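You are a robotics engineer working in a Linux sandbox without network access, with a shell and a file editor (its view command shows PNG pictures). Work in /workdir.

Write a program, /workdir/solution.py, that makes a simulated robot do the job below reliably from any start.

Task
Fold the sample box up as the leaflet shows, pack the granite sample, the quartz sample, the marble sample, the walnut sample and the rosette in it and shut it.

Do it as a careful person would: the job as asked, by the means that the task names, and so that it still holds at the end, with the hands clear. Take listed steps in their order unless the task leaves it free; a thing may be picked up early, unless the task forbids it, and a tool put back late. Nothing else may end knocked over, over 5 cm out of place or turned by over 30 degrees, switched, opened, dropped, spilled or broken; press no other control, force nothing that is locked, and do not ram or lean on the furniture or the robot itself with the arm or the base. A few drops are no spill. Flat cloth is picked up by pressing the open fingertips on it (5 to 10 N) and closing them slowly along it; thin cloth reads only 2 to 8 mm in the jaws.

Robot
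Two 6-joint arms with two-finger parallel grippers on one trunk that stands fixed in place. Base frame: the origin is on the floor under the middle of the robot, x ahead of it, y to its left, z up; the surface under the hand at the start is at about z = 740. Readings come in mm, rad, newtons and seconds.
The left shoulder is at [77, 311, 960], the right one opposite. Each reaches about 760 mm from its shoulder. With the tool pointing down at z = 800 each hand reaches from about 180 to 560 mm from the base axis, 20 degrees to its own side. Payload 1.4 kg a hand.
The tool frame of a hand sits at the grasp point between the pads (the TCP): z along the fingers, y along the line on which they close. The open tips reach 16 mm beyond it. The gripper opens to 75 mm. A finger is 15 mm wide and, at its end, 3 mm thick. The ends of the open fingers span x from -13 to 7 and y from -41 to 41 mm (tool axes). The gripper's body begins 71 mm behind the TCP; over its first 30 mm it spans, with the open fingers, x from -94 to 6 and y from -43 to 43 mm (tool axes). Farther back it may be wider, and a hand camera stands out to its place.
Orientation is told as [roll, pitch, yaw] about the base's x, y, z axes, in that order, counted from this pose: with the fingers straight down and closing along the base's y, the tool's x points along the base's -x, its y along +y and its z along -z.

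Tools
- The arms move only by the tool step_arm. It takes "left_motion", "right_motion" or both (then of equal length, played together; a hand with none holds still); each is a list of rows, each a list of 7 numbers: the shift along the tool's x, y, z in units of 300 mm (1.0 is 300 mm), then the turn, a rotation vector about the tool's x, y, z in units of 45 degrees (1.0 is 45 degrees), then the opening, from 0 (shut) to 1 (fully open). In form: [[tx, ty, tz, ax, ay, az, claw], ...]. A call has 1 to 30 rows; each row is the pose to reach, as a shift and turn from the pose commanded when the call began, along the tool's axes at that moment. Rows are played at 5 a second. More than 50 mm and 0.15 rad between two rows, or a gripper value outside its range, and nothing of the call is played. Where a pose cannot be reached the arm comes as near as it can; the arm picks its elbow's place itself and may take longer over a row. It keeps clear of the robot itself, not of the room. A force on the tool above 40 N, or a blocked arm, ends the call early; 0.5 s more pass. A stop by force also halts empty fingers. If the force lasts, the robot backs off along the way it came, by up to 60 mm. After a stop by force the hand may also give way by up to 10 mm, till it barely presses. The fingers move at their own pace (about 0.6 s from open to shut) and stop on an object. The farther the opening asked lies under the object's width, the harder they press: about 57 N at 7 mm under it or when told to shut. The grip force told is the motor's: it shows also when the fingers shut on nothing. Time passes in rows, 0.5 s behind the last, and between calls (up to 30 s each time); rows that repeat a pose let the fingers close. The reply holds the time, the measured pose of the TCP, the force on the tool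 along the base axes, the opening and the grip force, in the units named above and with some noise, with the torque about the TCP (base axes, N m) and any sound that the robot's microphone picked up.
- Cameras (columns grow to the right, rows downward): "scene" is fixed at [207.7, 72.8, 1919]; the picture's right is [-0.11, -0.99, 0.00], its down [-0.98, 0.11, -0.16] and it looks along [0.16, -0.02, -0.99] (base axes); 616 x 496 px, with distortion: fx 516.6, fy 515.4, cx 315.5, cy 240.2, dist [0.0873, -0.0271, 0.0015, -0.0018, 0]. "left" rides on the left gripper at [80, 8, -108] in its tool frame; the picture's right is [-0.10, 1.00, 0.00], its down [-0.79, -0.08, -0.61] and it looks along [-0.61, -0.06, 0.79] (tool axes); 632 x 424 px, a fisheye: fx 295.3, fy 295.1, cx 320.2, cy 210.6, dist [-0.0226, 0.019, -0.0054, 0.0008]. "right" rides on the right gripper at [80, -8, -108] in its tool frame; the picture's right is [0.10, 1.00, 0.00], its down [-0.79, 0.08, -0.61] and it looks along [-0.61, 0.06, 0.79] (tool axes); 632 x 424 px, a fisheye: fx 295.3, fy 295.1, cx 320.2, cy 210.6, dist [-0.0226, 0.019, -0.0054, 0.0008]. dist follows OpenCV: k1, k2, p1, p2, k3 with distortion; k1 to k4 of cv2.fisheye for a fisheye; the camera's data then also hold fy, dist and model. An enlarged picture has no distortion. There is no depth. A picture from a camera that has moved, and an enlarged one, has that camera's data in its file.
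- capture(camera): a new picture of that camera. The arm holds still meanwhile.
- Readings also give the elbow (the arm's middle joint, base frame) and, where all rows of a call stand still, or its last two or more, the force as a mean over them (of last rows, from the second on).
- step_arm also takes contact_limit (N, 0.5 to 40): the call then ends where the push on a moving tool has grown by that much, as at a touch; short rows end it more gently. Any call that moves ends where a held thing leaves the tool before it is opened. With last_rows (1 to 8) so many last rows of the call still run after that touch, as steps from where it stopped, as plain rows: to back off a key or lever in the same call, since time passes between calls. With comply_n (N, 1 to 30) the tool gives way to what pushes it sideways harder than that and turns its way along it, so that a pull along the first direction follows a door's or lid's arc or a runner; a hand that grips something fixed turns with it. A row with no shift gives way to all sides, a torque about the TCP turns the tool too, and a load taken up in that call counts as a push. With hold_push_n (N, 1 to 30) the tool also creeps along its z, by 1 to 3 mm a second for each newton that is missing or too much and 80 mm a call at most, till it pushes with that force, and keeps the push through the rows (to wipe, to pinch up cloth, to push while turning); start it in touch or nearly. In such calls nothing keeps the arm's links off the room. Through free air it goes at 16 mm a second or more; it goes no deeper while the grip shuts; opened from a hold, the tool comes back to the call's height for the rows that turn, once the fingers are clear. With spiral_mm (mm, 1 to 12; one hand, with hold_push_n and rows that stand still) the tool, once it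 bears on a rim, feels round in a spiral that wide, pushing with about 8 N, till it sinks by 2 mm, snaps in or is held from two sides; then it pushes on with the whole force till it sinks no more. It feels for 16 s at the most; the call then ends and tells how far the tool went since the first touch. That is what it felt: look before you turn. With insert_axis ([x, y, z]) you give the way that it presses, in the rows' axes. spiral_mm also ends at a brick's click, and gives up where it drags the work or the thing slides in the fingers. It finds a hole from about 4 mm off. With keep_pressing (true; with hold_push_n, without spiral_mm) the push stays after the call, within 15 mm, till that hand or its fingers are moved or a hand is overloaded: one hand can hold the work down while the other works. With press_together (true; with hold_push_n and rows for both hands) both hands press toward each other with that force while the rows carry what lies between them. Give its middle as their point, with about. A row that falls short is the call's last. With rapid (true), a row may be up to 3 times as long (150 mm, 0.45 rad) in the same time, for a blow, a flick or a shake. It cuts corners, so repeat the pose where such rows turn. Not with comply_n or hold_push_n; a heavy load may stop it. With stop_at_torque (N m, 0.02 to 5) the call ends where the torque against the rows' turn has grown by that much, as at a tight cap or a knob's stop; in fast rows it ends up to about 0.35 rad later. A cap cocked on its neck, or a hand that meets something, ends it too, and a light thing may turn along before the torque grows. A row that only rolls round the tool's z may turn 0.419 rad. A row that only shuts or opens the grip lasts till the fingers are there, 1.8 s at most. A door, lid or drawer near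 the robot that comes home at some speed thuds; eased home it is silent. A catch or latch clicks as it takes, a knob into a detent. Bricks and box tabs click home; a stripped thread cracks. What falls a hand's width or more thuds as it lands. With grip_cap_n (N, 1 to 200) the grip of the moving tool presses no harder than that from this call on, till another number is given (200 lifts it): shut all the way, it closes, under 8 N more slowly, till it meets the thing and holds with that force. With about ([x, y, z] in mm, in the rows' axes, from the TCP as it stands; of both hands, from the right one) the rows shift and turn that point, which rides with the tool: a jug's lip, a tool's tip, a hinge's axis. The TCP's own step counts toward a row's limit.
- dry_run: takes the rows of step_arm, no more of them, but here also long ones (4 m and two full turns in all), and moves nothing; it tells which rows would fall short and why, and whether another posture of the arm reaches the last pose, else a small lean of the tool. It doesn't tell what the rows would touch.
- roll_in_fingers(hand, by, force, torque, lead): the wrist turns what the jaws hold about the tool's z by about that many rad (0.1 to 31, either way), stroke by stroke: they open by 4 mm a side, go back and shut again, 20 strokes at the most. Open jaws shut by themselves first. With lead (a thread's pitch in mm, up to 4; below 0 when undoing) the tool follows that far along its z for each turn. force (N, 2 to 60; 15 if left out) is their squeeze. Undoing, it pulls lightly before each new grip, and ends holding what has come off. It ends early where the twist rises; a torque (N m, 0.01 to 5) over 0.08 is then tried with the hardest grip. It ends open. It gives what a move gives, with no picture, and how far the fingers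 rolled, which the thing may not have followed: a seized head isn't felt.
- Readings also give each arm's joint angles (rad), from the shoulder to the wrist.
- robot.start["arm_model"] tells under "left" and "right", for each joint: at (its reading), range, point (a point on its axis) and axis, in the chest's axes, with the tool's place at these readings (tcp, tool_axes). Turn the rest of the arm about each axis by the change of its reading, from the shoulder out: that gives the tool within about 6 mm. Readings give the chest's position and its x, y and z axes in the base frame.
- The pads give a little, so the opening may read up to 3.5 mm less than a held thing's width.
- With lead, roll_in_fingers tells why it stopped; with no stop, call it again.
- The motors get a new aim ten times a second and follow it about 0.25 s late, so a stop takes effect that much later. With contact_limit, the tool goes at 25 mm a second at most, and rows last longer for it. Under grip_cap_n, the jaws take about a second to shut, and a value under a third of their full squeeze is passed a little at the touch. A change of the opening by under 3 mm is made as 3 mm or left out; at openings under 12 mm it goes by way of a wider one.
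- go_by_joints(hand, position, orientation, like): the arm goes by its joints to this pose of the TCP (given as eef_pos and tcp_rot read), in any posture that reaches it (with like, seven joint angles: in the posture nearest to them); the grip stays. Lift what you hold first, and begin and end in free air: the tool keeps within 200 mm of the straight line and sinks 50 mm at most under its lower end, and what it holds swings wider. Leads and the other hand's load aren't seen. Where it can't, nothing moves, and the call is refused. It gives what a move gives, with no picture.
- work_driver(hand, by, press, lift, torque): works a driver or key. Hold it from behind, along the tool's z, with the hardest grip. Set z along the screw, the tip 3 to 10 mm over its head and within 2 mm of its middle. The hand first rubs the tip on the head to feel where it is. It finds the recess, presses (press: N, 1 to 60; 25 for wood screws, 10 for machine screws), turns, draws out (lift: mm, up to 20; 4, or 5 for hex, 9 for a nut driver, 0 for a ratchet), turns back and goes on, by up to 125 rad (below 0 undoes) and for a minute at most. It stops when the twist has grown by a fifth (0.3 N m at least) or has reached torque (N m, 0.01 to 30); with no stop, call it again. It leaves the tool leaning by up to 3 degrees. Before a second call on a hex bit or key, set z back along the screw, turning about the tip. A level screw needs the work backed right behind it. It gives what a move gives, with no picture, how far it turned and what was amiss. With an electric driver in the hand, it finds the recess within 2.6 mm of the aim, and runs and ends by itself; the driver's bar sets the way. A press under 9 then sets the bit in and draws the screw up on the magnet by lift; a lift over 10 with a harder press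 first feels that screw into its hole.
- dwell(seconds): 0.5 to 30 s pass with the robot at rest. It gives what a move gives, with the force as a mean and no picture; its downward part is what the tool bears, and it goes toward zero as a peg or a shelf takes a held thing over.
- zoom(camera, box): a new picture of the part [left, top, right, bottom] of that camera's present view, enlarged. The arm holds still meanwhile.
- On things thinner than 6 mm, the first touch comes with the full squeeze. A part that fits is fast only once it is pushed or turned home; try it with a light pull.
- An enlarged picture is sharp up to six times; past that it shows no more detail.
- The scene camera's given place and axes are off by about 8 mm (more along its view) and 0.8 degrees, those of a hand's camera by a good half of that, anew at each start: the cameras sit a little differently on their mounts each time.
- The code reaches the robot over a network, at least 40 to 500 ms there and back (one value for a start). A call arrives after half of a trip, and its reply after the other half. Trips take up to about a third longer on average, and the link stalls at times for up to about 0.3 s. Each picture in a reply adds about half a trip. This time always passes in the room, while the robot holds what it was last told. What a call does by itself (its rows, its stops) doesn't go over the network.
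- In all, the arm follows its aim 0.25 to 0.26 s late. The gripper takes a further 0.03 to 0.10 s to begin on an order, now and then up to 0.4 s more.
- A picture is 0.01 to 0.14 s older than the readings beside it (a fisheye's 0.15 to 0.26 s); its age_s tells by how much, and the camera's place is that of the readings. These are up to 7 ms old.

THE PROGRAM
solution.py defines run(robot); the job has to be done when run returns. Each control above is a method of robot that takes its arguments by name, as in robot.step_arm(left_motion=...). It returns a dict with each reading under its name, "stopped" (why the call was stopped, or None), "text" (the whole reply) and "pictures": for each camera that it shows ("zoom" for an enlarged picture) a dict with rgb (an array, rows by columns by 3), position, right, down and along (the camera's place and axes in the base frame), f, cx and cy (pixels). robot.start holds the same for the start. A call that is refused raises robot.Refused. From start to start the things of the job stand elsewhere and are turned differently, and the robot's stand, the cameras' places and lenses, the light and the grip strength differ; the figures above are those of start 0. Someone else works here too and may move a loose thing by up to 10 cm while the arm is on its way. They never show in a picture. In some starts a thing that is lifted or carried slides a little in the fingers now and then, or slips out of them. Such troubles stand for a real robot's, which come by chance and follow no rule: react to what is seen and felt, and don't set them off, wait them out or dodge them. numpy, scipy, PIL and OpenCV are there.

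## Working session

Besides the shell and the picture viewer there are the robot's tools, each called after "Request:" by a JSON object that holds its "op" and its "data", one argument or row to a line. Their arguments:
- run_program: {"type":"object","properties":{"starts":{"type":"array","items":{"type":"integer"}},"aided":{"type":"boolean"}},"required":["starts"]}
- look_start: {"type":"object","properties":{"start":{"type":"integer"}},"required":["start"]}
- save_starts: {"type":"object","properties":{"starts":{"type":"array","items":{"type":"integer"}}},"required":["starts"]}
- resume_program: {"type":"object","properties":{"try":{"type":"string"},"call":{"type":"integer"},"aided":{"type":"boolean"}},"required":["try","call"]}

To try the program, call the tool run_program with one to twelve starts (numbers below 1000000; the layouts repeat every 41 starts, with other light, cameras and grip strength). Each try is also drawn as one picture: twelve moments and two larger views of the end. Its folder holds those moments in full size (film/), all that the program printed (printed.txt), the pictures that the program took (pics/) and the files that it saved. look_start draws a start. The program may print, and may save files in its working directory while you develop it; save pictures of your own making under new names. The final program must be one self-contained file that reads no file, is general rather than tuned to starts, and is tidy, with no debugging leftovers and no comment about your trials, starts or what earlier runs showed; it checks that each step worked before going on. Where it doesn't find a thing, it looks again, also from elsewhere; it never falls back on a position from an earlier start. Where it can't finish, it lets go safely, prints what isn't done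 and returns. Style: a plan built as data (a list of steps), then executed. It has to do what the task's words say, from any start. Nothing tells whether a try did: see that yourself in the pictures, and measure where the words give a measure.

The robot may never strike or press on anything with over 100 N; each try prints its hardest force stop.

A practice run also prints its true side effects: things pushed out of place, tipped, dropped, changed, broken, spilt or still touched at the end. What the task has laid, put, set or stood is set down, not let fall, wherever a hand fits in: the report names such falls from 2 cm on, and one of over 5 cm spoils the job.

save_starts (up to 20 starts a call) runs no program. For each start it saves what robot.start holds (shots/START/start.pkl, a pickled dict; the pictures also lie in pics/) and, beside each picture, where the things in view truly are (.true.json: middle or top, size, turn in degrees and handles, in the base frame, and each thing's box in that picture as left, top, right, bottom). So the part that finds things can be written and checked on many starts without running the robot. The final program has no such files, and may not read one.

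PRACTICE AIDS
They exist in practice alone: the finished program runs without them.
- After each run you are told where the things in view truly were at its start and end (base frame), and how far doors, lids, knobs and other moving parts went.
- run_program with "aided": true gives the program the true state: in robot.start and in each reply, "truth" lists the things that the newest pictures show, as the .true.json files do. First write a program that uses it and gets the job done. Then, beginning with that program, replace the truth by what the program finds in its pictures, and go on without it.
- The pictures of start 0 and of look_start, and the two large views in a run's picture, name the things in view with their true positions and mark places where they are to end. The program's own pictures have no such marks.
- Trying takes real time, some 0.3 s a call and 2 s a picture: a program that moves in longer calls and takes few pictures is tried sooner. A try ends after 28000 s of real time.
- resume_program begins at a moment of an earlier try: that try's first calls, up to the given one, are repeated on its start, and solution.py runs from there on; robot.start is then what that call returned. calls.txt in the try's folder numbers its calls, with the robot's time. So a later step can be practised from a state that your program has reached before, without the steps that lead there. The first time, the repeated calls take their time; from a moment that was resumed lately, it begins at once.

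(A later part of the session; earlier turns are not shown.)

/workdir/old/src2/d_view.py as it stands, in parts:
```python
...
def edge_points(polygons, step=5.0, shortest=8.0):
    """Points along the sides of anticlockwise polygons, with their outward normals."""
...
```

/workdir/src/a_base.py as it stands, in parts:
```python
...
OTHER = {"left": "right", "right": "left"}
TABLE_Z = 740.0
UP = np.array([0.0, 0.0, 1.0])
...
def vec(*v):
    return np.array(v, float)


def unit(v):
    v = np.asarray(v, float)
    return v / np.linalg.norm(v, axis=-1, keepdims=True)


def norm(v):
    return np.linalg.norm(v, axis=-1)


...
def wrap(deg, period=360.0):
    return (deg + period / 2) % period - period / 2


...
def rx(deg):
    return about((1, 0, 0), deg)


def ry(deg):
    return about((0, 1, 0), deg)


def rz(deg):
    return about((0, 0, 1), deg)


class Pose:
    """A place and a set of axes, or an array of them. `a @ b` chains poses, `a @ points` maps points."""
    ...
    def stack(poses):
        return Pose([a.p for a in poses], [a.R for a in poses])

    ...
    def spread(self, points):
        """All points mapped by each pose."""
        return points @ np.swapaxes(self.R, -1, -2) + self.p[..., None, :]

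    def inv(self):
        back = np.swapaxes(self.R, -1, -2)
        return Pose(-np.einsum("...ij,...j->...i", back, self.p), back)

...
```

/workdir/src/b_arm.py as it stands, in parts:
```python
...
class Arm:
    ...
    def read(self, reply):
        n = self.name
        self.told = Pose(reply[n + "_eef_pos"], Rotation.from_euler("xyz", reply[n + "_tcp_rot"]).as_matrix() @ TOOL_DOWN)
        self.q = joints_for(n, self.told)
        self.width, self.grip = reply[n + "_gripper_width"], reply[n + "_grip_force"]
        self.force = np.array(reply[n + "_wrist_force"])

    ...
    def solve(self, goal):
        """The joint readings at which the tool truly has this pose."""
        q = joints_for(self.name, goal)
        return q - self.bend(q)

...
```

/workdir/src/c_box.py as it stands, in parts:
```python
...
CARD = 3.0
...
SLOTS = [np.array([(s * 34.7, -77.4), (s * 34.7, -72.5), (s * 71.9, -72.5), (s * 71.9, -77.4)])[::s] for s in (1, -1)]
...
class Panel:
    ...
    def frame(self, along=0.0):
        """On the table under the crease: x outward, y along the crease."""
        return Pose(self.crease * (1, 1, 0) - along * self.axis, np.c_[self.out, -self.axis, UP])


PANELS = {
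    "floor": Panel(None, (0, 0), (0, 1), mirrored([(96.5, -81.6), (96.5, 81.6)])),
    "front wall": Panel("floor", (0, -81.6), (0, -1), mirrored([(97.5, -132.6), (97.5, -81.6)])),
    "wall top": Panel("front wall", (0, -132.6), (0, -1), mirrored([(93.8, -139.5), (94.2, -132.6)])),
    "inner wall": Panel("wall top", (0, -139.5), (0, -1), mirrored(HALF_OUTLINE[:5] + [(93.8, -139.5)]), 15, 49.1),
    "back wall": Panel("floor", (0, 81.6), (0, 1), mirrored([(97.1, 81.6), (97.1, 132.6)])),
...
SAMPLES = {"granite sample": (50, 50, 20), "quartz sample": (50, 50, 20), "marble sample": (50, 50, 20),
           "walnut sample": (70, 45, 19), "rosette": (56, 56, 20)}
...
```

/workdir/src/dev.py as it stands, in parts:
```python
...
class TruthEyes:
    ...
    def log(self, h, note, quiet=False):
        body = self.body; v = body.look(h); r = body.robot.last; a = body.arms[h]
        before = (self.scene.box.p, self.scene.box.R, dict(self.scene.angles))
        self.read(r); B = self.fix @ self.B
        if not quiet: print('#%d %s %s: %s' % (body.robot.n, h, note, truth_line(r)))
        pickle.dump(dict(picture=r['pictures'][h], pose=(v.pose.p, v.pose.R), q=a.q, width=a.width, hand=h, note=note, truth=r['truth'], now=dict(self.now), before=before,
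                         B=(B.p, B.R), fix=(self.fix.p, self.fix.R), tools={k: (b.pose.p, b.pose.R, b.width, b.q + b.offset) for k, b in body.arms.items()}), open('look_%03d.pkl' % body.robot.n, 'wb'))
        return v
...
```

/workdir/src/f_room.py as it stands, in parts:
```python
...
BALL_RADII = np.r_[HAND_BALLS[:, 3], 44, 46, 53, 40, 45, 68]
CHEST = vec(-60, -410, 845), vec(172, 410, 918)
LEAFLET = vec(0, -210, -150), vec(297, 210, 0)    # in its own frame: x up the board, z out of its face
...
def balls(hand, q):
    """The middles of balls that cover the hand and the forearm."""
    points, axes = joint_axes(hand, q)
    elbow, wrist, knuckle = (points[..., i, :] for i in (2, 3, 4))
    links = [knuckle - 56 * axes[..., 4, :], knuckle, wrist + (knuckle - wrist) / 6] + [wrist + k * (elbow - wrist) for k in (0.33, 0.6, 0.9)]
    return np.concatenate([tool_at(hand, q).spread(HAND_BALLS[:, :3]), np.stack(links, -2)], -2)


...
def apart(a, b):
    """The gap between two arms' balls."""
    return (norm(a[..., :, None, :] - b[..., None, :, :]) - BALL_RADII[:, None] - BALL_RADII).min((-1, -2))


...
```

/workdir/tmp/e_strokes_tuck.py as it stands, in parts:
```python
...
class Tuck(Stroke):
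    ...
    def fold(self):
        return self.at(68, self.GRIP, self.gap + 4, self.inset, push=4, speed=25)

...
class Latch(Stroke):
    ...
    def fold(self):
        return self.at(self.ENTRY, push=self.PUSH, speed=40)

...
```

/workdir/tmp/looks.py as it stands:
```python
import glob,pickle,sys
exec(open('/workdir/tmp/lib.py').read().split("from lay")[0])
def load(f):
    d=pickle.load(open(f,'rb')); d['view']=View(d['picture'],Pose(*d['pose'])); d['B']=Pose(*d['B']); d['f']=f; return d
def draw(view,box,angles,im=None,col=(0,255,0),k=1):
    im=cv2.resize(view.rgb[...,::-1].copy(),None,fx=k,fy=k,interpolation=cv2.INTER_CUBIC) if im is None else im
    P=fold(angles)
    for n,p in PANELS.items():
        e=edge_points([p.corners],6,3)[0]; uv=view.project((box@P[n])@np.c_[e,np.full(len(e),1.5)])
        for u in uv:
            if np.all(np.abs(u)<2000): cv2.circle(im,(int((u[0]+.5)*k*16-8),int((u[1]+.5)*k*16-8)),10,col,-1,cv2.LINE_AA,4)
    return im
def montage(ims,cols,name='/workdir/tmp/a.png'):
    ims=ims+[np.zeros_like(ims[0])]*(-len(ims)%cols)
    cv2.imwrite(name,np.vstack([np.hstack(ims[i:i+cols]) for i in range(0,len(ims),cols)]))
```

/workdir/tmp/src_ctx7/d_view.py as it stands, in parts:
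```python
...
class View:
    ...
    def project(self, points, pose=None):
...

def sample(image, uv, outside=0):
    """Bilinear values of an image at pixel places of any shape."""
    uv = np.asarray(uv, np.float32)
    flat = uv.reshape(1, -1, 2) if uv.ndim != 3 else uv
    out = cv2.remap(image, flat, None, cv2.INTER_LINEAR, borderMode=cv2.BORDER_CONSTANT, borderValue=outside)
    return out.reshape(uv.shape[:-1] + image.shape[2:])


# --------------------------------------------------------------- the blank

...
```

```bash
cd /workdir && sed -n 110,260p src/f_room.py; cat tmp/lib.py tmp/lay.py | head -70
```

```text
    def arm_room(self, hand, q):
        return np.minimum(2 * joint_room(q - self.arms[hand].offset), (self.off_furniture(balls(hand, q)) - BALL_RADII).min(-1))

    def room(self, choice, hand, frames, on_box=True):
        """The room of each kind of a stroke (rows) in each of the frames (columns)."""
        room = np.full((len(choice.strokes), len(frames.p)), -50.0)
        for i in np.flatnonzero(choice.clear > 0) if hand in choice.first.hands else ():
            poses = frames[:, None] @ choice.poses[i]
            q = joints_for(hand, poses)
            room[i] = 2 * joint_room(q).min(1)
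            near = room[i] > 0
            if not near.any():
                continue
            poses, q = poses[near], q[near]
            loaded = self.aims(hand, poses, choice.pushes[i] @ np.swapaxes(frames.R[near, None], -1, -2))
            rooms = [self.arm_room(hand, q), 2 * joint_room(loaded) + 6,
                     choice.first.farthest + 20 - norm((poses.p - SHOULDER[hand])[..., :2])]
            if on_box:
                rooms += [np.where(poses.p[..., 2] < TABLE_Z + 30, poses.p[..., 0] - self.edge - choice.gaps[i] / 2, 99),
                          self.off_samples(poses.p) - choice.gaps[i] / 2 + 15]
            room[i, near] = np.minimum(np.min(rooms, (0, 2)), choice.clear[i])
        return np.minimum(room, ROOMY)

    def promise(self, act, boxes):
        """The best score that the act's main stroke has with the box at each of these poses."""
        main = act.choices[0]
        return np.max([np.where(r > TIGHT, r - main.cost[:, None], -50) for r in (self.room(main, h, boxes) for h in HANDS)], (0, 1))

    def cast(self, act, box, on_box=True):
        best, main = Cast(), act.choices[0]
        for hand in HANDS:
            other, room = OTHER[hand], self.room(main, hand, box[None], on_box)[:, 0]
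            order = [i for i in np.argsort(main.cost - room)[:8] if room[i] > 0]
            helping = []
            for choice in act.choices[1:] if order else ():
                own = self.room(choice, other, box[None])[:, 0]
                able = np.flatnonzero(own >= min(own.max(), 0.1))
                helping.append((able, own[able], choice.cost[able], self.swept(choice, other, box, able)))
            for i in order:
                body, picks, least, cost = self.swept(main, hand, box, i), [i], room[i], main.cost[i]
                for (able, own, costs, others), keys in zip(helping, main.first.beside) if least - cost > best.score else ():
                    own = np.minimum(np.minimum(own, least), apart(others[:, :, None], body[keys]).min((1, 2, 3)) - 4)
                    j = np.argmax(np.where(own > TIGHT, own - costs / 2, own - 50))
                    picks, least, cost = picks + [able[j]], own[j], cost + costs[j] / 2
                score = least - cost - 30 * (least < TIGHT)
                if score > best.score and len(picks) == len(act.choices):
                    best = Cast(score, least, hand, picks)
        return best

    def sample_room(self, name, points):
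        """How far a sample at these points would lie from everything else."""
        card = self.box @ card_points(self.angles)
        card = norm(points[..., None, :2] - card[card[:, 2] < TABLE_Z + 60, :2]).min(-1)
        return np.min([self.off_samples(points, (name,)), self.off_furniture(points + 20 * UP), card, points[..., 0] - self.edge], 0) - SAMPLE_RADIUS

    def sample_rooms(self, name, strokes, hand):
        """The room that each of these strokes has on a sample on the table."""
        choice, place = Choice(strokes), self.samples[name]
        room = self.room(choice, hand, place[None], False)[:, 0]
        things = np.concatenate([self.box @ card_points(self.angles)] + [p @ sample_points(n) for n, p in self.samples.items() if n != name])
        for i in np.flatnonzero(room > 0):
            room[i] = min(room[i], 3 * off_hand((place @ choice.poses[i]).inv().spread(things), choice.gaps[i, :, None]).min())
        return room

    def grips(self, name):
        """The best way to take a sample and to set it down in the box, or None."""
        takes, puts = Take.kinds(name), Put.kinds(name)
        rooms = zip(takes, self.sample_rooms(name, takes, "left")), zip(puts, self.room(Choice(puts, self.angles), "left", self.box[None])[:, 0])
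        pairs = [(min(a, 15) + min(b, 15) - take.cost, take, put) for (take, a), (put, b) in product(*rooms)
                 if take.tilt == put.tilt and a > TIGHT and b > 0]
        return max(pairs, key=lambda pair: pair[0])[1:] if pairs else None

    def sliding(self, name, least_y):
        """The hand and the slide that bring a sample nearest to where it is handy and beyond `least_y`, or None."""
        def awkward(p):
            reach = norm((p - SHOULDER["left"])[..., :2])
            return np.maximum(np.abs(reach - 370) - 80, 0) + np.maximum(310 - p[..., 0], 0) + np.maximum(least_y - p[..., 1], 0)

        place, slides = self.samples[name], Slide.kinds(name)
        ways = place.p + np.array([place.R @ s.way * s.length for s in slides])[:, None] * np.linspace(0.2, 1, 5)[:, None]
        free = self.sample_room(name, ways).min(1) > min(0, self.sample_room(name, place.p) - 1)
        gain = awkward(place.p) - awkward(ways[:, -1]) - [s.cost for s in slides]
        able = np.flatnonzero(free & (gain > 0))
        options = [(gain[i] + min(room, 15), hand, slides[i]) for hand in HANDS if len(able)
                   for i, room in zip(able, self.sample_rooms(name, [slides[i] for i in able], hand)) if room > TIGHT]
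        return max(options, key=lambda option: option[0])[1:] if options else None

    def handles(self):
        """The grips for carrying; a side that is set upright would press the back wall down with its ear."""
        upright = (0,) if self.angles["back wall"] > 12 else (78, 92)
        return [s for side in SIDES for s in Pinch.kinds(side + " side", self.angles, upright)]

    def carrying(self, act, wishes):
        """How to carry the box to where the act, and if it can be the wished ones, have room: [(hand, handle, poses)]."""
        here = vec(*self.box.p[:2], self.box.yaw())
        cells = np.stack(np.meshgrid(30.0 * np.arange(-11, 12), 35.0 * np.arange(-12, 13), 15.0 * np.arange(24), indexing="ij"), -1) + here
        boxes, start = on_table(*np.moveaxis(cells, -1, 0)), (11, 12, 0)
        free = (np.abs(cells[..., 0] - 420) < 200) & (np.abs(cells[..., 1] + 50) < 330)
        free[[0, -1]] = free[:, [0, -1]] = False
        free[free] = self.box_room(boxes[free]) > min(12, self.box_room(self.box) - 1)
        free[start] = True
        handles = Choice(self.handles(), self.angles)
        handles.clear[[s.rest < 45 for s in handles.strokes]] = -1
        able = np.zeros((1 + 2 * len(handles.strokes), *free.shape), bool)
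        able[0] = free
        able[1:, free] = np.concatenate([self.room(handles, h, boxes[free]) for h in HANDS]) > 8
        node = np.full(able.shape, -1)
        node[able] = np.arange(able.sum())
        held = able.copy()
        held[0] = False
        links = [(np.broadcast_to(node[0], able.shape)[held], node[held], 4 + np.r_[0, handles.cost, handles.cost][np.nonzero(held)[0]] / 8)]
        for step in list(product((-1, 0, 1), repeat=3))[:13]:
            beside = np.roll(node, step, (1, 2, 3))
            both = held & (beside >= 0)
            links.append((node[both], beside[both], np.full(both.sum(), 0.25 * norm(step))))
        a, b, length = (np.concatenate(column) for column in zip(*links))
        graph = csr_matrix((length, (a, b)), (able.sum(),) * 2)
        effort, before = csgraph.dijkstra(graph, False, node[0][start], return_predecessors=True)
        ends = np.flatnonzero(np.isfinite(effort[:free.sum()]))
        places, away = boxes[free][ends], cells[free][ends] - HOME
        bonus = np.minimum(self.box_room(places), 35) / 6 - effort[ends] - norm(away[:, :2]) / 80 - np.abs(wrap(away[:, 2])) / 30
        acts, weights = [act] + wishes, [1.0] + [0.7 ** k / 2 for k in range(len(wishes))]
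        promise = [self.promise(a, places) for a in acts]
        bound = bonus + promise[0] + sum(w * np.maximum(p, -5) for w, p in zip(weights[1:], promise[1:]))
        best, end = -np.inf, None
        for k in np.argsort(-bound)[:250]:
            if bound[k] <= best or promise[0][k] < -40:
                break
            total = bound[k]
            for a, w, p in zip(acts, weights, promise):
                if total > best and len(a.choices) > 1 and p[k] > -40:
                    cast, floor = self.cast(a, places[k]), -np.inf if a is act else -5
                    total += w * (max(cast.score if cast.room > TIGHT else -np.inf, floor) - max(p[k], floor))
            if total > best:
                best, end = total, ends[k]
        if end is None:
            return None
        path, spots = [], np.argwhere(able)
        while end >= 0:
            path, end = [spots[end]] + path, before[end]
        count = len(handles.strokes)
        return [(HANDS[(layer - 1) // count], (layer - 1) % count, [boxes[tuple(s[1:])] for s in run])
                for layer, run in groupby(path, lambda s: s[0]) if layer]
import glob,time,sys
sys.path.insert(0,'/workdir/tmp')
exec(''.join(open(f).read() for f in sorted(glob.glob('/workdir/src/[a-z]_*.py'))))
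np.set_printoptions(precision=1, suppress=True, linewidth=220)
from lay import things
class FakeArm: offset=np.zeros(6)
def scene_of(s, edge=195, leaf=(639,-178,4)):
    T=things(s); sc=Scene({h:FakeArm for h in HANDS}); b=T['sample box']
    sc.box=on_table(*b['centre'][:2], b['yaw']); sc.edge=edge
    sc.leaflet=Pose((leaf[0],leaf[1],TABLE_Z), rz(leaf[2])@ry(-60))
    sc.samples={n:on_table(*T[n]['centre'][:2],T[n]['yaw']) for n in SAMPLES if n in T}
    return sc
import json,glob,numpy as np
def things(s):
    out={}
    for f in glob.glob(f'/workdir/shots/{s}/pics/*.true.json'):
        t=json.load(open(f)); t=t if isinstance(t,list) else t.get('things',t)
        for x in t: out[x['name']]=x
    return out
NAMES=['granite sample','quartz sample','marble sample','walnut sample','rosette']
if __name__=='__main__':
  for s in range(41):
    T=things(s); b=T['sample box']; o=[]
    for n in NAMES:
        if n not in T: o.append(n[:3]+' ?'); continue
        c=np.array(T[n]['centre'][:2]); d=c-(60,300); r=np.linalg.norm(d); az=np.degrees(np.arctan2(d[1],d[0]))
        off=(T[n]['yaw']-az+45)%90-45 if n[0]!='w' else (T[n]['yaw']-az+90)%180-90
        if r>520: o.append('%s(%d,%d) r%d o%d'%(n[:3],*c,r,off))
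    print(s,b['centre'][:2],b['yaw']%360,' '.join(o))
```

```bash
cd /workdir && cat > tmp/m7.py <<'EOF'
exec(open('/workdir/tmp/looks.py').read())
fs=sorted(glob.glob('/workdir/runs/054_start39/look_*.pkl'))[16::12]+sorted(glob.glob('/workdir/runs/09[237]_start39/look_*.pkl'))[::7]
print(len(fs),[f[14:] for f in fs])
ims=[]
for f in fs[:12]:
    d=load(f); ims.append(d['view'].rgb[...,::-1][:340,30:-30])
montage(ims,3)
EOF
python3 tmp/m7.py
```

```text
14 ['054_start39/look_056.pkl', '054_start39/look_101.pkl', '054_start39/look_147.pkl', '054_start39/look_191.pkl', '054_start39/look_229.pkl', '054_start39/look_274.pkl', '054_start39/look_316.pkl', '054_start39/look_393.pkl', '054_start39/look_522.pkl', '092_start39/look_402.pkl', '092_start39/look_522.pkl', '093_start39/look_522.pkl', '093_start39/look_544.pkl', '093_start39/look_568.pkl']
```

View /workdir/tmp/a.png

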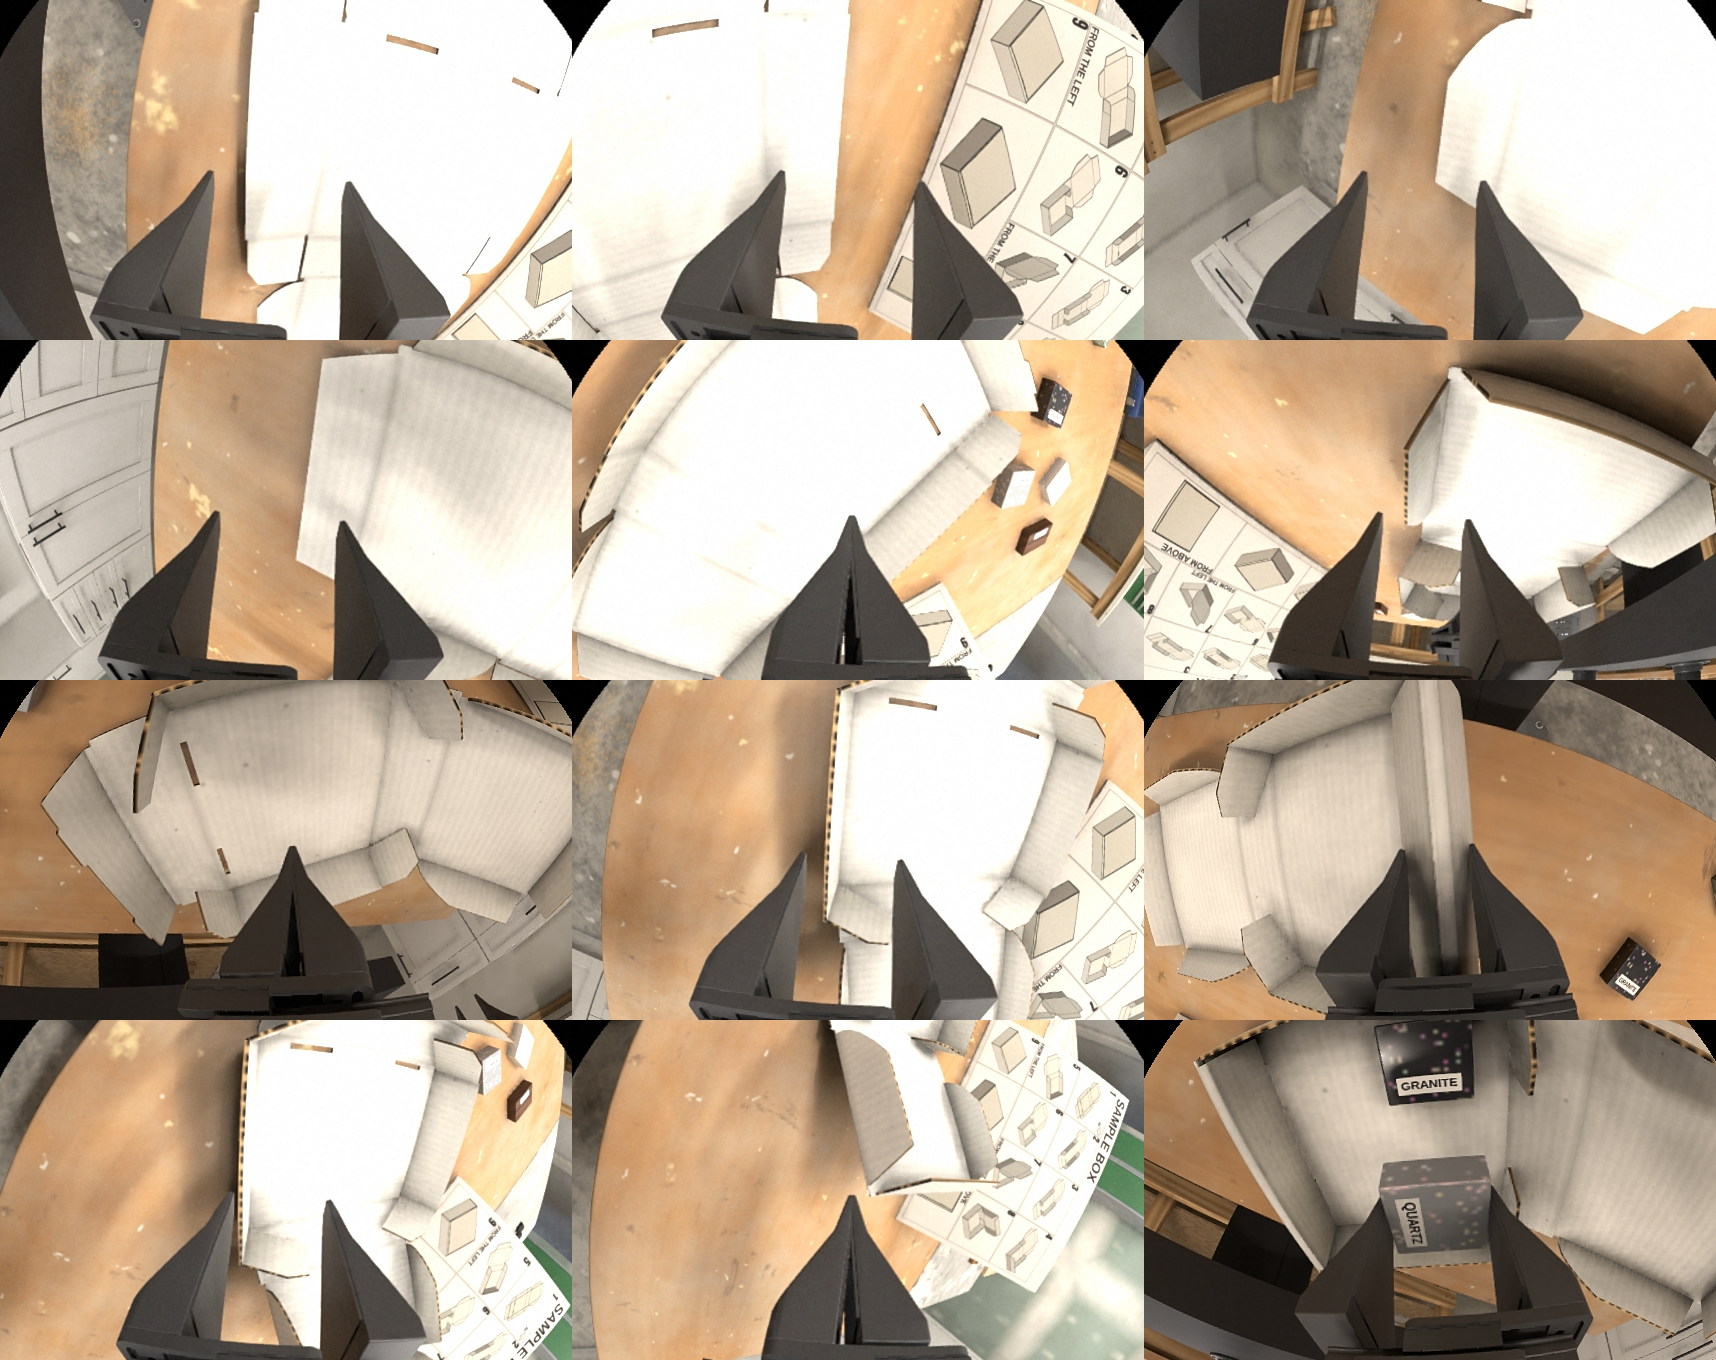

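```bash
cd /workdir && cp -r src old/src_before_eyes && python3 - <<'EOF'
s=open('src/d_view.py').read()
a=s.index('def sample(image'); b=s.index('# --------------------------------------------------------------- the blank')
s=s[:a]+'''def sample(image, uv, outside=0):
    """Bilinear values of an image at pixel places of any shape."""
    flat = np.asarray(uv, np.float32).reshape(-1, 2)
    rows = np.pad(flat, ((0, 1024 - len(flat) % 1024), (0, 0))).reshape(-1, 1024, 2)
    out = cv2.remap(image, rows, None, cv2.INTER_LINEAR, borderMode=cv2.BORDER_CONSTANT, borderValue=outside)
    return out.reshape((-1,) + image.shape[2:])[:len(flat)].reshape(np.shape(uv)[:-1] + image.shape[2:])


'''+s[b:]
open('src/d_view.py','w').write(s)
EOF
cat > src/g_eyes.py <<'EOF'


# ------------------------------------------------------------------ seeing

CARD_BLUE = 1.6    # white card has this many times the share of blue that the table's wood has


def gripper_shapes(gap):
    """Convex pieces of a gripper, in the tool's frame."""
    finger = [(6, 0, 16), (-6, 0, 16), (6, 3, 16), (-6, 3, 16), (6, 8, -12), (-34, 8, -12), (-57, 0, -35), (6, 0, -35)]
    root = [(6, 0, -12), (6, 8, -12), (-34, 8, -12), (-57, 0, -35), (-98, 0, -52), (-98, 25, -55), (6, 25, -55),
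            (6, 0, -71), (6, 25, -71), (-98, 25, -71)]
    jaws = [(np.array(piece) + (0, gap / 2, 0)) * (1, s, 1) for piece in (finger, root) for s in (1, -1)]
    return jaws + [np.array(list(product((-94, 8), (-52, 52), (-71, -105))), float)]


def slopes(image, blur):
    image = cv2.GaussianBlur(image, (0, 0), blur)
    return np.dstack([cv2.Sobel(image, cv2.CV_32F, *d, scale=1 / 8) for d in ((1, 0), (0, 1))])


def through(eye, points, low, high):
    """Whether the lines of sight to these points pass through a block."""
    ray = points - eye + 1e-6
    a, b = (low - eye) / ray, (high - eye) / ray
    first, last = np.minimum(a, b).max(-1), np.maximum(a, b).min(-1)
    return (first < last) & (first < 1) & (last > 0)


class Sight(View):
    """A picture of a hand's camera, with what hides things in it and where it shows wood, white and edges."""

    def __init__(self, picture, arm, other):
        super().__init__(picture)
        self.arm, self.q, self.gap, self.other = arm, arm.q, arm.width, balls(other.name, other.q + other.offset)
        self.place()
        red, green, blue = np.moveaxis(self.rgb.astype(np.float32) + 1, -1, 0)
        soft = cv2.GaussianBlur(self.rgb.astype(np.float32) + 1, (0, 0), 1.0)
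        share, bright = soft[..., 2] / soft[..., 0], np.percentile(soft[..., 0], 90)
        wood = (share > 0.4) & (share < 0.7) & (soft[..., 1] < 0.88 * soft[..., 0]) & (soft[..., 0] > 0.4 * bright) & (soft[..., 0] < 253)
        self.wood = np.median(soft[wood], 0) if wood.sum() > 1500 else vec(0.8, 0.62, 0.44) * bright
        k = self.wood[2] / self.wood[0]
        paleness = np.clip((share / k - 1) / (CARD_BLUE - 1), 0, 1.2)
        lit = np.clip((soft[..., 0] / self.wood[0] - 0.45) / 0.2, 0, 1)
        self.white = np.float32(lit * np.clip(paleness * 2.5 - 0.75, 0, 1))
        self.table = np.float32(lit * np.clip(1.5 - paleness * 3, 0, 1))
        card = np.float32(blue - k * red)
        level = cv2.blur(cv2.dilate(cv2.GaussianBlur(card, (0, 0), 1.0), np.ones((7, 7))), (5, 5))
        level = np.maximum(level, 0.25 * (CARD_BLUE - 1) * self.wood[2])
        self.edges = np.dstack([slopes(card, 0.8) / level[..., None], slopes(np.log(red + green + blue + 60), 0.8)]).astype(np.float32)

    def place(self):
        """Sets the camera's pose and the mask of its own gripper by the calibration."""
        self.pose = self.arm.pose_at(self.q) @ self.arm.mount
        own = np.zeros(self.rgb.shape[:2], np.uint8)
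        for shape in gripper_shapes(self.gap):
            uv = self.project(np.linspace(shape[:, None], shape, 6).reshape(-1, 3), self.arm.mount)
            cv2.fillConvexPoly(own, cv2.convexHull(np.int32(uv[uv[:, 0] > -500])), 1)
        free = cv2.circle(np.zeros_like(own), np.int32(self.centre), 306, 1, -1) * (1 - own)
        self.free = cv2.erode(free, np.ones((9, 9)), borderValue=0).astype(np.float32)

    def sees(self, points, pose=None):
        """Whether these points are in the picture and not behind the robot."""
        eye = (pose or self.pose).p
        seen = (sample(self.free, self.project(points, pose)) > 0.99) & ~through(eye, points, *CHEST)
        ray, centres = points - eye, self.other - eye
        for centre, radius in zip(centres, BALL_RADII):
            along = np.clip((ray * centre).sum(-1) / (ray * ray).sum(-1), 0, 1)
            seen &= norm(ray * along[..., None] - centre) > radius
        return seen

    def at(self, image, points):
        return sample(image, self.project(points))

    def search(self, uv, normal, kind, spread):
        """The best edge near each place along its normal, within about `spread` pixels: its merit and its distance."""
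        reach = int(np.clip(2 * np.percentile(spread, 80), 2, 30)) + 1
        steps = np.arange(-reach, reach + 1, dtype=np.float32)
        n = np.float32(normal)[:, None]
        g = sample(self.edges, np.float32(uv)[:, None] + steps[:, None] * n)
        across, along = g[..., ::2] * n[..., :1] + g[..., 1::2] * n[..., 1:], g[..., ::2] * n[..., 1:] - g[..., 1::2] * n[..., :1]
        aligned = (across ** 2 / (across ** 2 + along ** 2 + 1e-9)) ** 2
        fall, shade = -across[..., 0] / 0.1, np.abs(across[..., 1]) / 0.03
        kind = kind[:, None]
        pale = np.where(kind == ANY, np.abs(fall), fall)
        use_shade = (kind != STRONG) & (shade > pale)
        value = np.where(use_shade, shade, pale)
        a, b, c = value[:, :-2], value[:, 1:-1], value[:, 2:]
        distance = steps[1:-1] + np.clip(0.5 * (a - c) / np.minimum(a - 2 * b + c, -1e-6), -0.5, 0.5)
        merit = ((b >= a) & (b > c)) * np.clip(b, 0, 1) * np.where(use_shade, aligned[..., 1], aligned[..., 0])[:, 1:-1]
        merit = merit * np.exp(-0.5 * (distance / np.float32(spread)[:, None]) ** 2)
        best = np.arange(len(uv)), merit.argmax(1)
        return merit[best], distance[best]


# A shape gives, for states (rows of numbers) and an eye, points on its edges, the way along them, the way out of the
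# shape, and their kind: hidden, white card against something else, card against card, or a change of any colour.

HIDDEN, STRONG, WEAK, ANY = range(4)
WEIGHT, CHANCE = vec(0, 1, 0.4, 1), vec(0, 0.35, 0.25, 0.35)
JOINTED = list(PANELS)[1:]


def state_poses(states):
    """States begin with x, y, yaw and then height, pitch and roll."""
    x, y, yaw, z, pitch, roll = np.moveaxis(states[..., :6], -1, 0)
    return Pose(np.stack([x, y, TABLE_Z + z], -1), rz(yaw) @ ry(pitch) @ rx(roll))


def state_of(pose, *more):
    return vec(*pose.p[:2], pose.yaw(), 0, 0, 0, *more)


class BoxShape:
    def __init__(self, scene):
        self.scene = scene
        flat, out, own, mate = [], [], [], []
        names = list(PANELS)
        grid = np.mgrid[-160:160, -200:340].T.astype(np.float32)
        self.off = np.zeros((len(names), 540, 320), np.float32)
        for i, panel in enumerate(PANELS.values()):
            inside = cv2.fillPoly(np.zeros(grid.shape[:2], np.uint8), [np.int32(np.round(panel.corners + (160, 200)))], 1)
            self.off[i] = ndimage.distance_transform_edt(1 - inside)
        for i, (name, panel) in enumerate(PANELS.items()):
            for p, n in zip(*edge_points([panel.corners] + (SLOTS if name == "floor" else []), 8, 6)):
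                creases = [j for j, other in enumerate(PANELS.values()) if other.parent and name in (names[j], other.parent)
                           and abs((p - other.crease[:2]) @ other.out[:2]) < 1 and self.off[j, int(p[1] + 200), int(p[0] + 160)] < 3]
                if not creases or creases == [i]:
                    flat.append((*p, CARD / 2)), out.append((*n, 0)), own.append(i), mate.append(names.index(panel.parent) if creases else i)
        self.flat, self.out, self.own, self.mate = (np.array(a) for a in (flat, out, own, mate))
        self.body = (self.own[:, None] == np.arange(len(names))) | (self.mate[:, None] == np.arange(len(names)))

    @staticmethod
    def panels(states):
        box, poses = state_poses(states), fold(dict(zip(["floor"] + JOINTED, np.r_[[0 * states[:, 0]], states[:, 6:].T])))
        poses = [box @ pose for pose in poses.values()]
        return Pose(np.stack([a.p for a in poses], 1), np.stack([a.R for a in poses], 1))

    def crossings(self, panels, eye, points):
        """For each point (rows) and panel (columns): how far behind the point its line of sight passes, and how far beside."""
        back = panels.inv()
        eyes = np.float32(back @ eye[..., None, :])[:, :, None]
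        rays = np.float32(points - eye[..., None, :])[:, None] @ np.float32(panels.R)
        t = (CARD / 2 - eyes[..., 2]) / (rays[..., 2] + np.float32(1e-6))
        u, v = (np.clip(eyes[..., k] + t * rays[..., k] + shift, 0, 2 * shift - 1 if k == 0 else 539).astype(int) for k, shift in ((0, 160.5 - 0.5), (1, 200.0)))
        beside = np.where(t > 0, self.off[np.arange(len(PANELS))[:, None], v, u], 99)
        return np.swapaxes((t - 1) * np.float32(norm(points - eye[..., None, :]))[:, None], 1, 2), np.swapaxes(beside, 1, 2)

    def hides(self, state, eye, points):
        behind, beside = self.crossings(self.panels(state[None]), eye, points.reshape(1, -1, 3))
        return ((behind < 4) & (beside < 5)).any(-1).reshape(points.shape[:-1])

    def outline(self, states, eye, every=1):
        flat, out, own, mate, body = (a[::every] for a in (self.flat, self.out, self.own, self.mate, self.body))
        panels = self.panels(states)
        side = np.sign((panels.inv() @ eye[..., None, :])[..., 2] - CARD / 2)
        frames = panels[:, own]
        points, out, face = frames @ flat, (frames.R @ out[..., None])[..., 0], frames.R[..., 2]
        along, ray = np.cross(face, out), unit(points - eye[..., None, :])
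        rim = unit(np.cross(along, ray)) * -side[:, own, None]
        rim *= np.sign((rim * out).sum(-1))[..., None]
        crease = own != mate
        points = points + CARD / 2 * np.where(crease[:, None], rim, face * side[:, own, None])
        behind, beside = self.crossings(panels, eye, points)
        hidden = (~body & (behind < -4) & (beside < 1.5)).any(-1) | crease & (side[:, own] == side[:, mate])
        on_card = (~body & (beside < 3.5)).any(-1)
        if self.scene.leaflet:
            board = self.scene.leaflet.inv()
            on_card |= through(board @ eye[..., None, :], board @ (points + 900 * ray), LEAFLET[0] * (1, 1, 0) - 8, LEAFLET[1] + 8)
        cut_shows = ~crease & (-(out * ray).sum(-1) > norm(points - eye[..., None, :]) / 900)
        return points, along, rim, np.where(hidden, HIDDEN, np.where(on_card & ~cut_shows, WEAK, STRONG))


class BlockShape:
    """A sample; `hides` tells which points something else covers."""

    def __init__(self, name, hides=None, frame=Pose()):
        self.hides, self.frame = hides, frame
        half, points, along, faces = vec(*SAMPLES[name]) / 2, [], [], []
        for k, a, b in product(range(3), (-1, 1), (-1, 1)):
            e, first, second = np.eye(3)[k], a * np.eye(3)[k - 1], b * np.eye(3)[k - 2]
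            for t in np.linspace(-0.8, 0.8, 2 if k == 2 else 7):
                points.append((t * e + first + second) * half + half * UP), along.append(e), faces.append((first, second))
        self.points, self.along, self.faces = np.array(points), np.array(along), np.array(faces)

    def outline(self, states, eye, every=1):
        pose = self.frame @ state_poses(states)
        points, turn = pose.spread(self.points), Pose(0 * pose.p, pose.R)
        shown = [(turn.spread(self.faces[:, k]) * (eye - points)).sum(-1) > 0 for k in (0, 1)]
        kind = np.where(shown[0] & shown[1], WEAK, np.where(shown[0] | shown[1], ANY, HIDDEN))
        kind[:, self.points[:, 2] < 1] = np.minimum(kind[:, self.points[:, 2] < 1], WEAK)
        if self.hides:
            kind[self.hides(eye, points)] = HIDDEN
        return points, turn.spread(self.along), turn.spread(self.faces.sum(1)), kind


def in_picture(sight, points, along, out, pose=None):
    """Places of edge points in a picture, their outward normals and the pixels that a millimetre takes there."""
    uv = sight.project(points, pose)
    d = unit(sight.project(points + along, pose) - uv + 1e-9)
    normal = np.stack([d[..., 1], -d[..., 0]], -1)
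    normal *= np.where(((sight.project(points + out, pose) - uv) * normal).sum(-1) < 0, -1, 1)[..., None]
    return uv, normal, sight.focal[0] / norm(points - (pose or sight.pose).p)


def merits(sight, points, along, out, kind, tolerance):
    """How well each edge point is borne out within a tolerance (mm), and its kind as this picture has it."""
    kind = np.where(sight.sees(points), kind, HIDDEN)
    merit, seen = np.zeros(kind.shape), kind != HIDDEN
    if seen.any():
        uv, normal, scale = in_picture(sight, points[seen], along[seen], out[seen])
        merit[seen] = sight.search(uv, normal, kind[seen], np.hypot(0.8, tolerance * scale))[0]
    return merit, kind


def scores(sights, shape, states, tolerance, every=1):
    """How well each of these states of a shape fits the pictures."""
    total = np.zeros(len(states))
    for sight, first in product(sights, range(0, len(states), 200)):
        merit, kind = merits(sight, *shape.outline(states[first:first + 200], sight.pose.p, every), tolerance)
        total[first:first + 200] += every * (WEIGHT[kind] * (merit - CHANCE[kind])).sum(1)
    return total


def polish(sights, shape, state, prior, doubt, tolerances=(3, 2, 1.4, 1)):
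    """Draws a shape onto the edges near it; gives the state and the doubt that is left of each number."""
    for tolerance in tolerances:
        H, b = np.diag(doubt ** -2.0), (prior - state) / doubt ** 2
        for sight in sights:
            points, along, out, kind = shape.outline(state + np.r_[[0 * state], 0.01 * np.eye(len(state))], sight.pose.p)
            seen = (kind[0] != HIDDEN) & sight.sees(points[0])
            if seen.any():
                uv, normal, scale = in_picture(sight, points[0, seen], along[0, seen], out[0, seen])
                J = np.clip(((sight.project(points[1:, seen]) - uv) * normal).sum(-1).T / 0.01, -20, 20)
                merit, distance = sight.search(uv, normal, kind[0, seen], np.hypot(0.8, tolerance * scale))
                weight = merit * WEIGHT[kind[0, seen]] / (1.0 + (1.5 * scale) ** 2)
                H, b = H + (J.T * weight) @ J, b + (J.T * weight) @ distance
        state = state + np.linalg.solve(H, b)
    return state, np.sqrt(np.diag(np.linalg.inv(H)))


def around(state, *ranges):
    """States on a grid round a state; a range is the index of a number, how far it may change and in what steps."""
    steps = np.meshgrid(*[np.arange(-far, far + step / 2, step) for _, far, step in ranges], indexing="ij")
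    states = np.tile(state, (steps[0].size, 1))
    states[:, [r[0] for r in ranges]] += np.stack([s.ravel() for s in steps], 1)
    return states


def peaks(states, score, apart, count):
    """The best states that lie well apart."""
    best, score = [], score.copy()
    while len(best) < count and score.max() > -np.inf:
        best.append(states[score.argmax()])
        score[np.maximum(norm(states[:, :2] - best[-1][:2]) / apart[0], np.abs(wrap(states[:, 2] - best[-1][2])) / apart[1]) < 1] = -np.inf
    return best


class Eyes:
    def __init__(self, body, scene):
        pass
EOF
cat > tmp/eye.py <<'EOF'
exec(open('/workdir/tmp/looks.py').read())
class LogArm:
    def __init__(s,name,q,width,pose=None,mount=None): s.name,s.q,s.width,s.offset,s.P,s.mount=name,q,width,np.zeros(6),pose,mount
    def pose_at(s,q): return s.P
def sight_of(d):
    h=d['hand']; T=Pose(*d['tools'][h][:2]); o=OTHER[h]
    return Sight(d['picture'],LogArm(h,d['q'],d['width'],T,T.inv()@Pose(*d['pose'])),LogArm(o,d['tools'][o][3],75))
def overlay(sight,shape,state,k=1,tol=1.2):
    im=cv2.resize(sight.rgb[...,::-1].copy(),None,fx=k,fy=k,interpolation=cv2.INTER_CUBIC)
    o=shape.outline(state[None],sight.pose.p); m,kind=merits(sight,*o,tol); uv=sight.project(o[0][0])
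    for u,mm,kk in zip(uv,m[0],kind[0]):
        if kk: cv2.circle(im,(int((u[0]+.5)*k*16-8),int((u[1]+.5)*k*16-8)),20,((0,200,0) if mm>.4 else (0,0,255)) if kk!=WEAK else ((255,200,0) if mm>.3 else (255,0,255)),-1,cv2.LINE_AA,4)
    return im
def true_state(d): return state_of(d['B'],*[d['now'].get(n,0) for n in JOINTED])
class Sc: leaflet=Pose((639,-178,TABLE_Z),rz(4)@ry(-60))
EOF
cat > tmp/m8.py <<'EOF'
exec(open('/workdir/tmp/eye.py').read())
fs=sorted(glob.glob('/workdir/runs/054_start39/look_*.pkl'))[16::12]+sorted(glob.glob('/workdir/runs/09[237]_start39/look_*.pkl'))[::7]
shape=BoxShape(Sc); print(len(shape.flat)); ims=[]
for f in [fs[i] for i in (0,4,5,6,7,8,9,10,11)]:
    d=load(f); t=time.time(); s=sight_of(d); t1=time.time(); x0=true_state(d)
    doubt=np.r_[5,5,2,1.5,.35,.35,[3]*13]
    x,dd=polish([s],shape,x0,x0,doubt); t2=time.time()
    print('%.2f %.2f'%(t1-t,t2-t1),x-x0,dd[:3])
    ims.append(overlay(s,shape,x)[:340,30:-30])
montage(ims,3)
EOF
python3 tmp/m8.py
```

```text
460Traceback (most recent call last):
  File "/workdir/tmp/m8.py", line 7, in <module>
    x,dd=polish([s],shape,x0,x0,doubt); t2=time.time()
         ~~~~~~^^^^^^^^^^^^^^^^^^^^^^^
  File "<string>", line 1661, in polish
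ValueError: operands could not be broadcast together with shapes (20,) (19,) 
```

View /workdir/tmp/a.png

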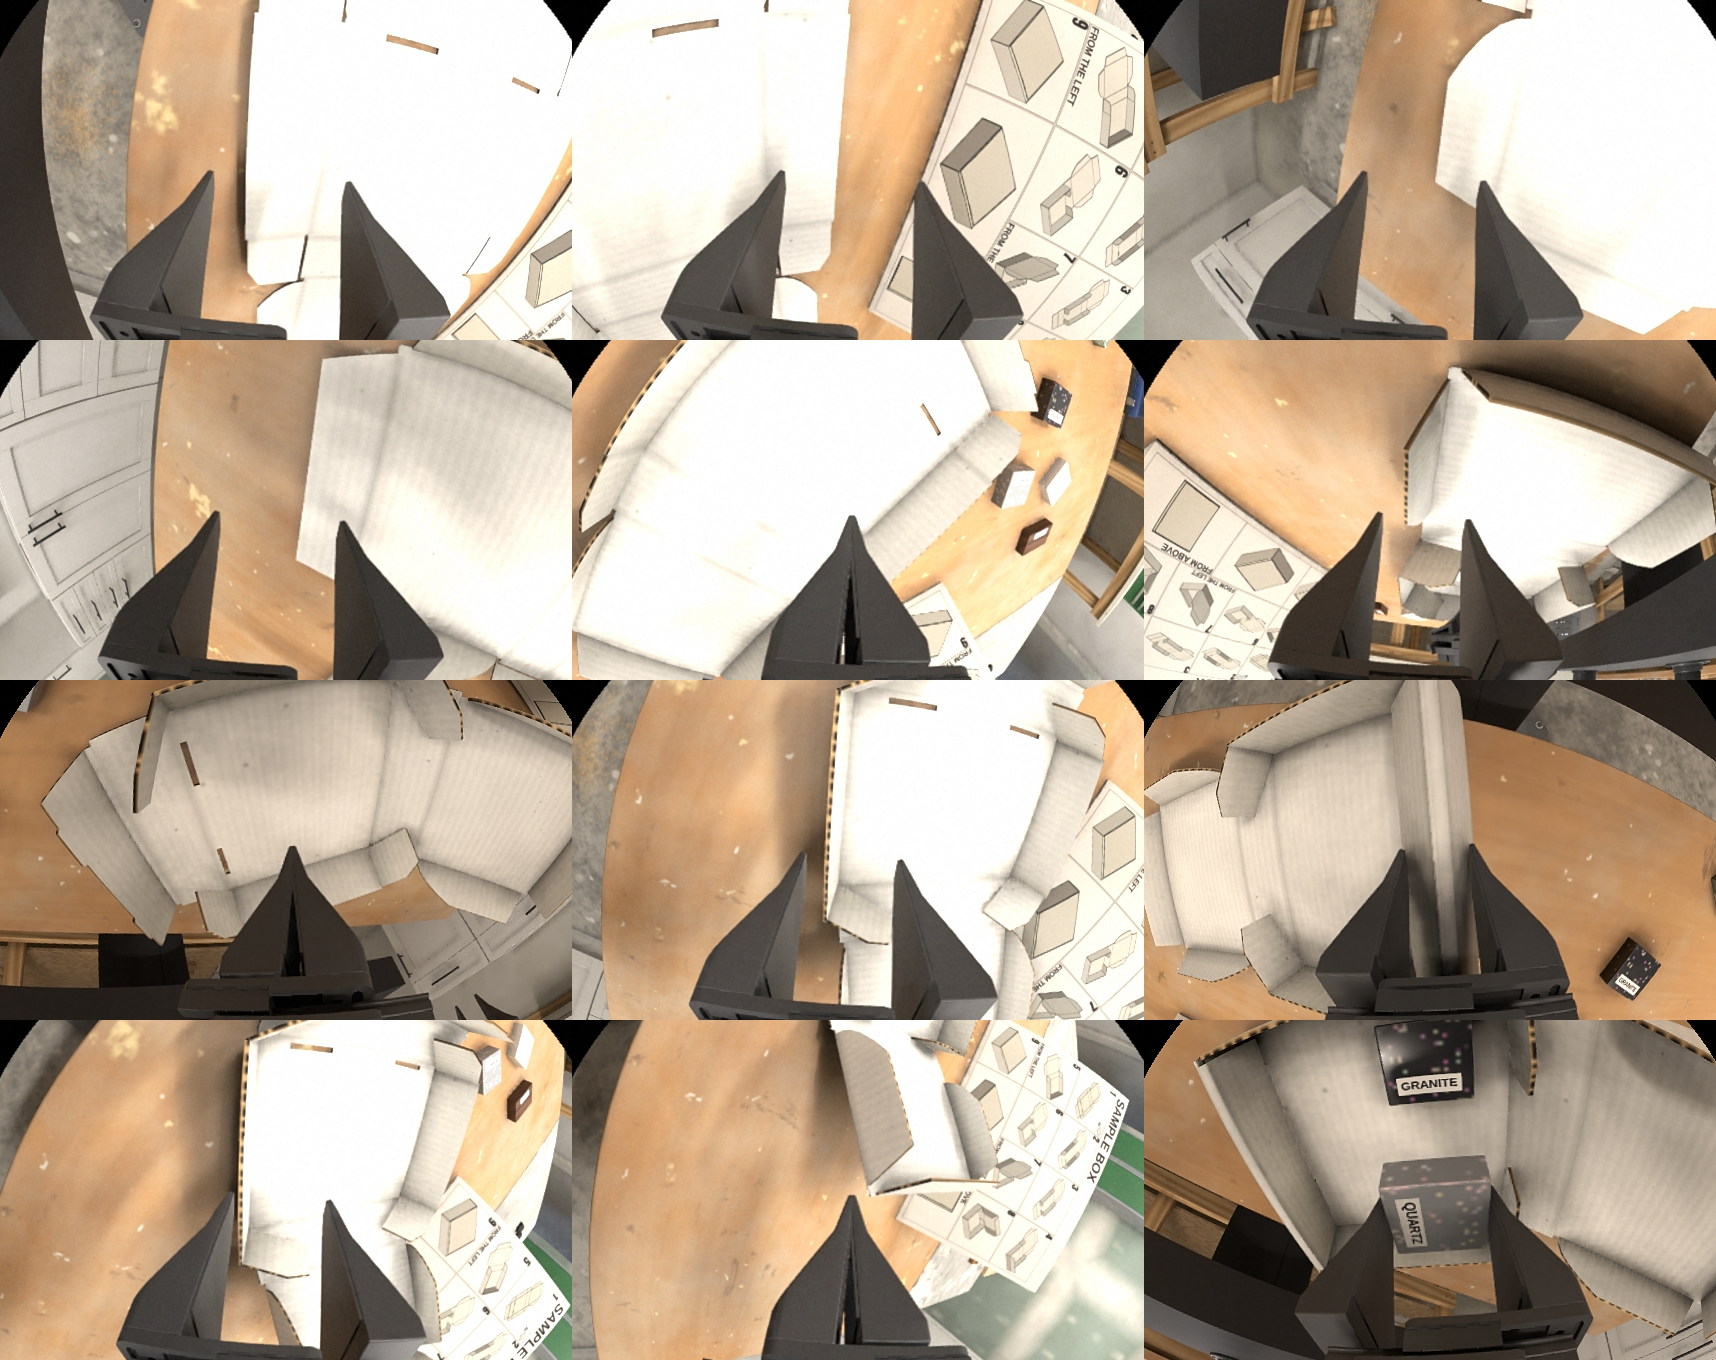

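```bash
cd /workdir && sed -i 's/\[3\]\*13/[3]*14/' tmp/m8.py && python3 tmp/m8.py
```

```text
460
0.02 0.04 [-0.3 -1.   0.1  0.3  0.  -0.  -0.   0.   0.  -0.3  0.5  0.  -0.5  0.  -0.1 -0.1  0.8  0.   0.2  0.5] [0.4 0.4 0.2]
0.02 0.04 [ 0.2 -1.1 -0.1 -0.2  0.  -0.   0.4  0.  -0.  -0.2 -0.2  0.  -0.2  0.  -0.2  0.2  0.5 -0.1  0.   0. ] [0.6 1.  0.3]
0.01 0.03 [-2.  -0.5  0.3 -1.3 -0.   0.   0.   0.   0.   0.5 -0.1 -1.  -0.2  0.  -1.9  0.5  0.4  0.1 -0.6  0.1] [0.7 0.7 0.2]
0.01 0.03 [ 1.3  1.   0.3 -0.1 -0.   0.1  0.6  0.1 -0.   0.6  1.   0.9 -0.2 -0.1  1.2 -0.3 -0.2  0.  -0.4 -0.4] [0.5 0.4 0.2]
0.01 0.04 [-1.2  0.5  0.3 -0.3 -0.  -0.   0.7 -0.   0.  -0.3  0.2  0.  -0.  -0.   0.3 -0.  -0.3 -0.   2.1  0.3] [0.9 0.6 0.3]
0.02 0.04 [-0.3  0.6 -0.6  1.1 -0.   0.2  4.4  1.9  2.1  1.8 -2.5  1.8  1.3 -2.4  0.5 -3.8  0.3  0.  -0.2 -2.4] [1.4 0.7 0.3]
0.02 0.04 [-0.4 -1.   0.2 -0.5 -0.1 -0.1  0.4 -0.3 -0.4 -0.5 -0.1  0.  -0.9 -0.4  0.8 -0.6 -1.4 -0.3  1.1  1.2] [0.7 0.6 0.3]
0.02 0.04 [-1.3 -1.9  0.2 -2.4 -0.2 -0.2  0.   0.   0.   0.3  0.5 -1.1  0.   0.   0.  -3.   1.6  0.  -1.1  0.2] [1.3 0.7 0.3]
0.01 0.04 [ 0.7 -0.9 -0.1  0.2 -0.   0.   0.   0.3  0.4  0.2 -0.2 -0.1 -0.3 -0.   0.3 -0.2  1.1  1.4 -0.4  0. ] [0.7 0.7 0.3]
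```

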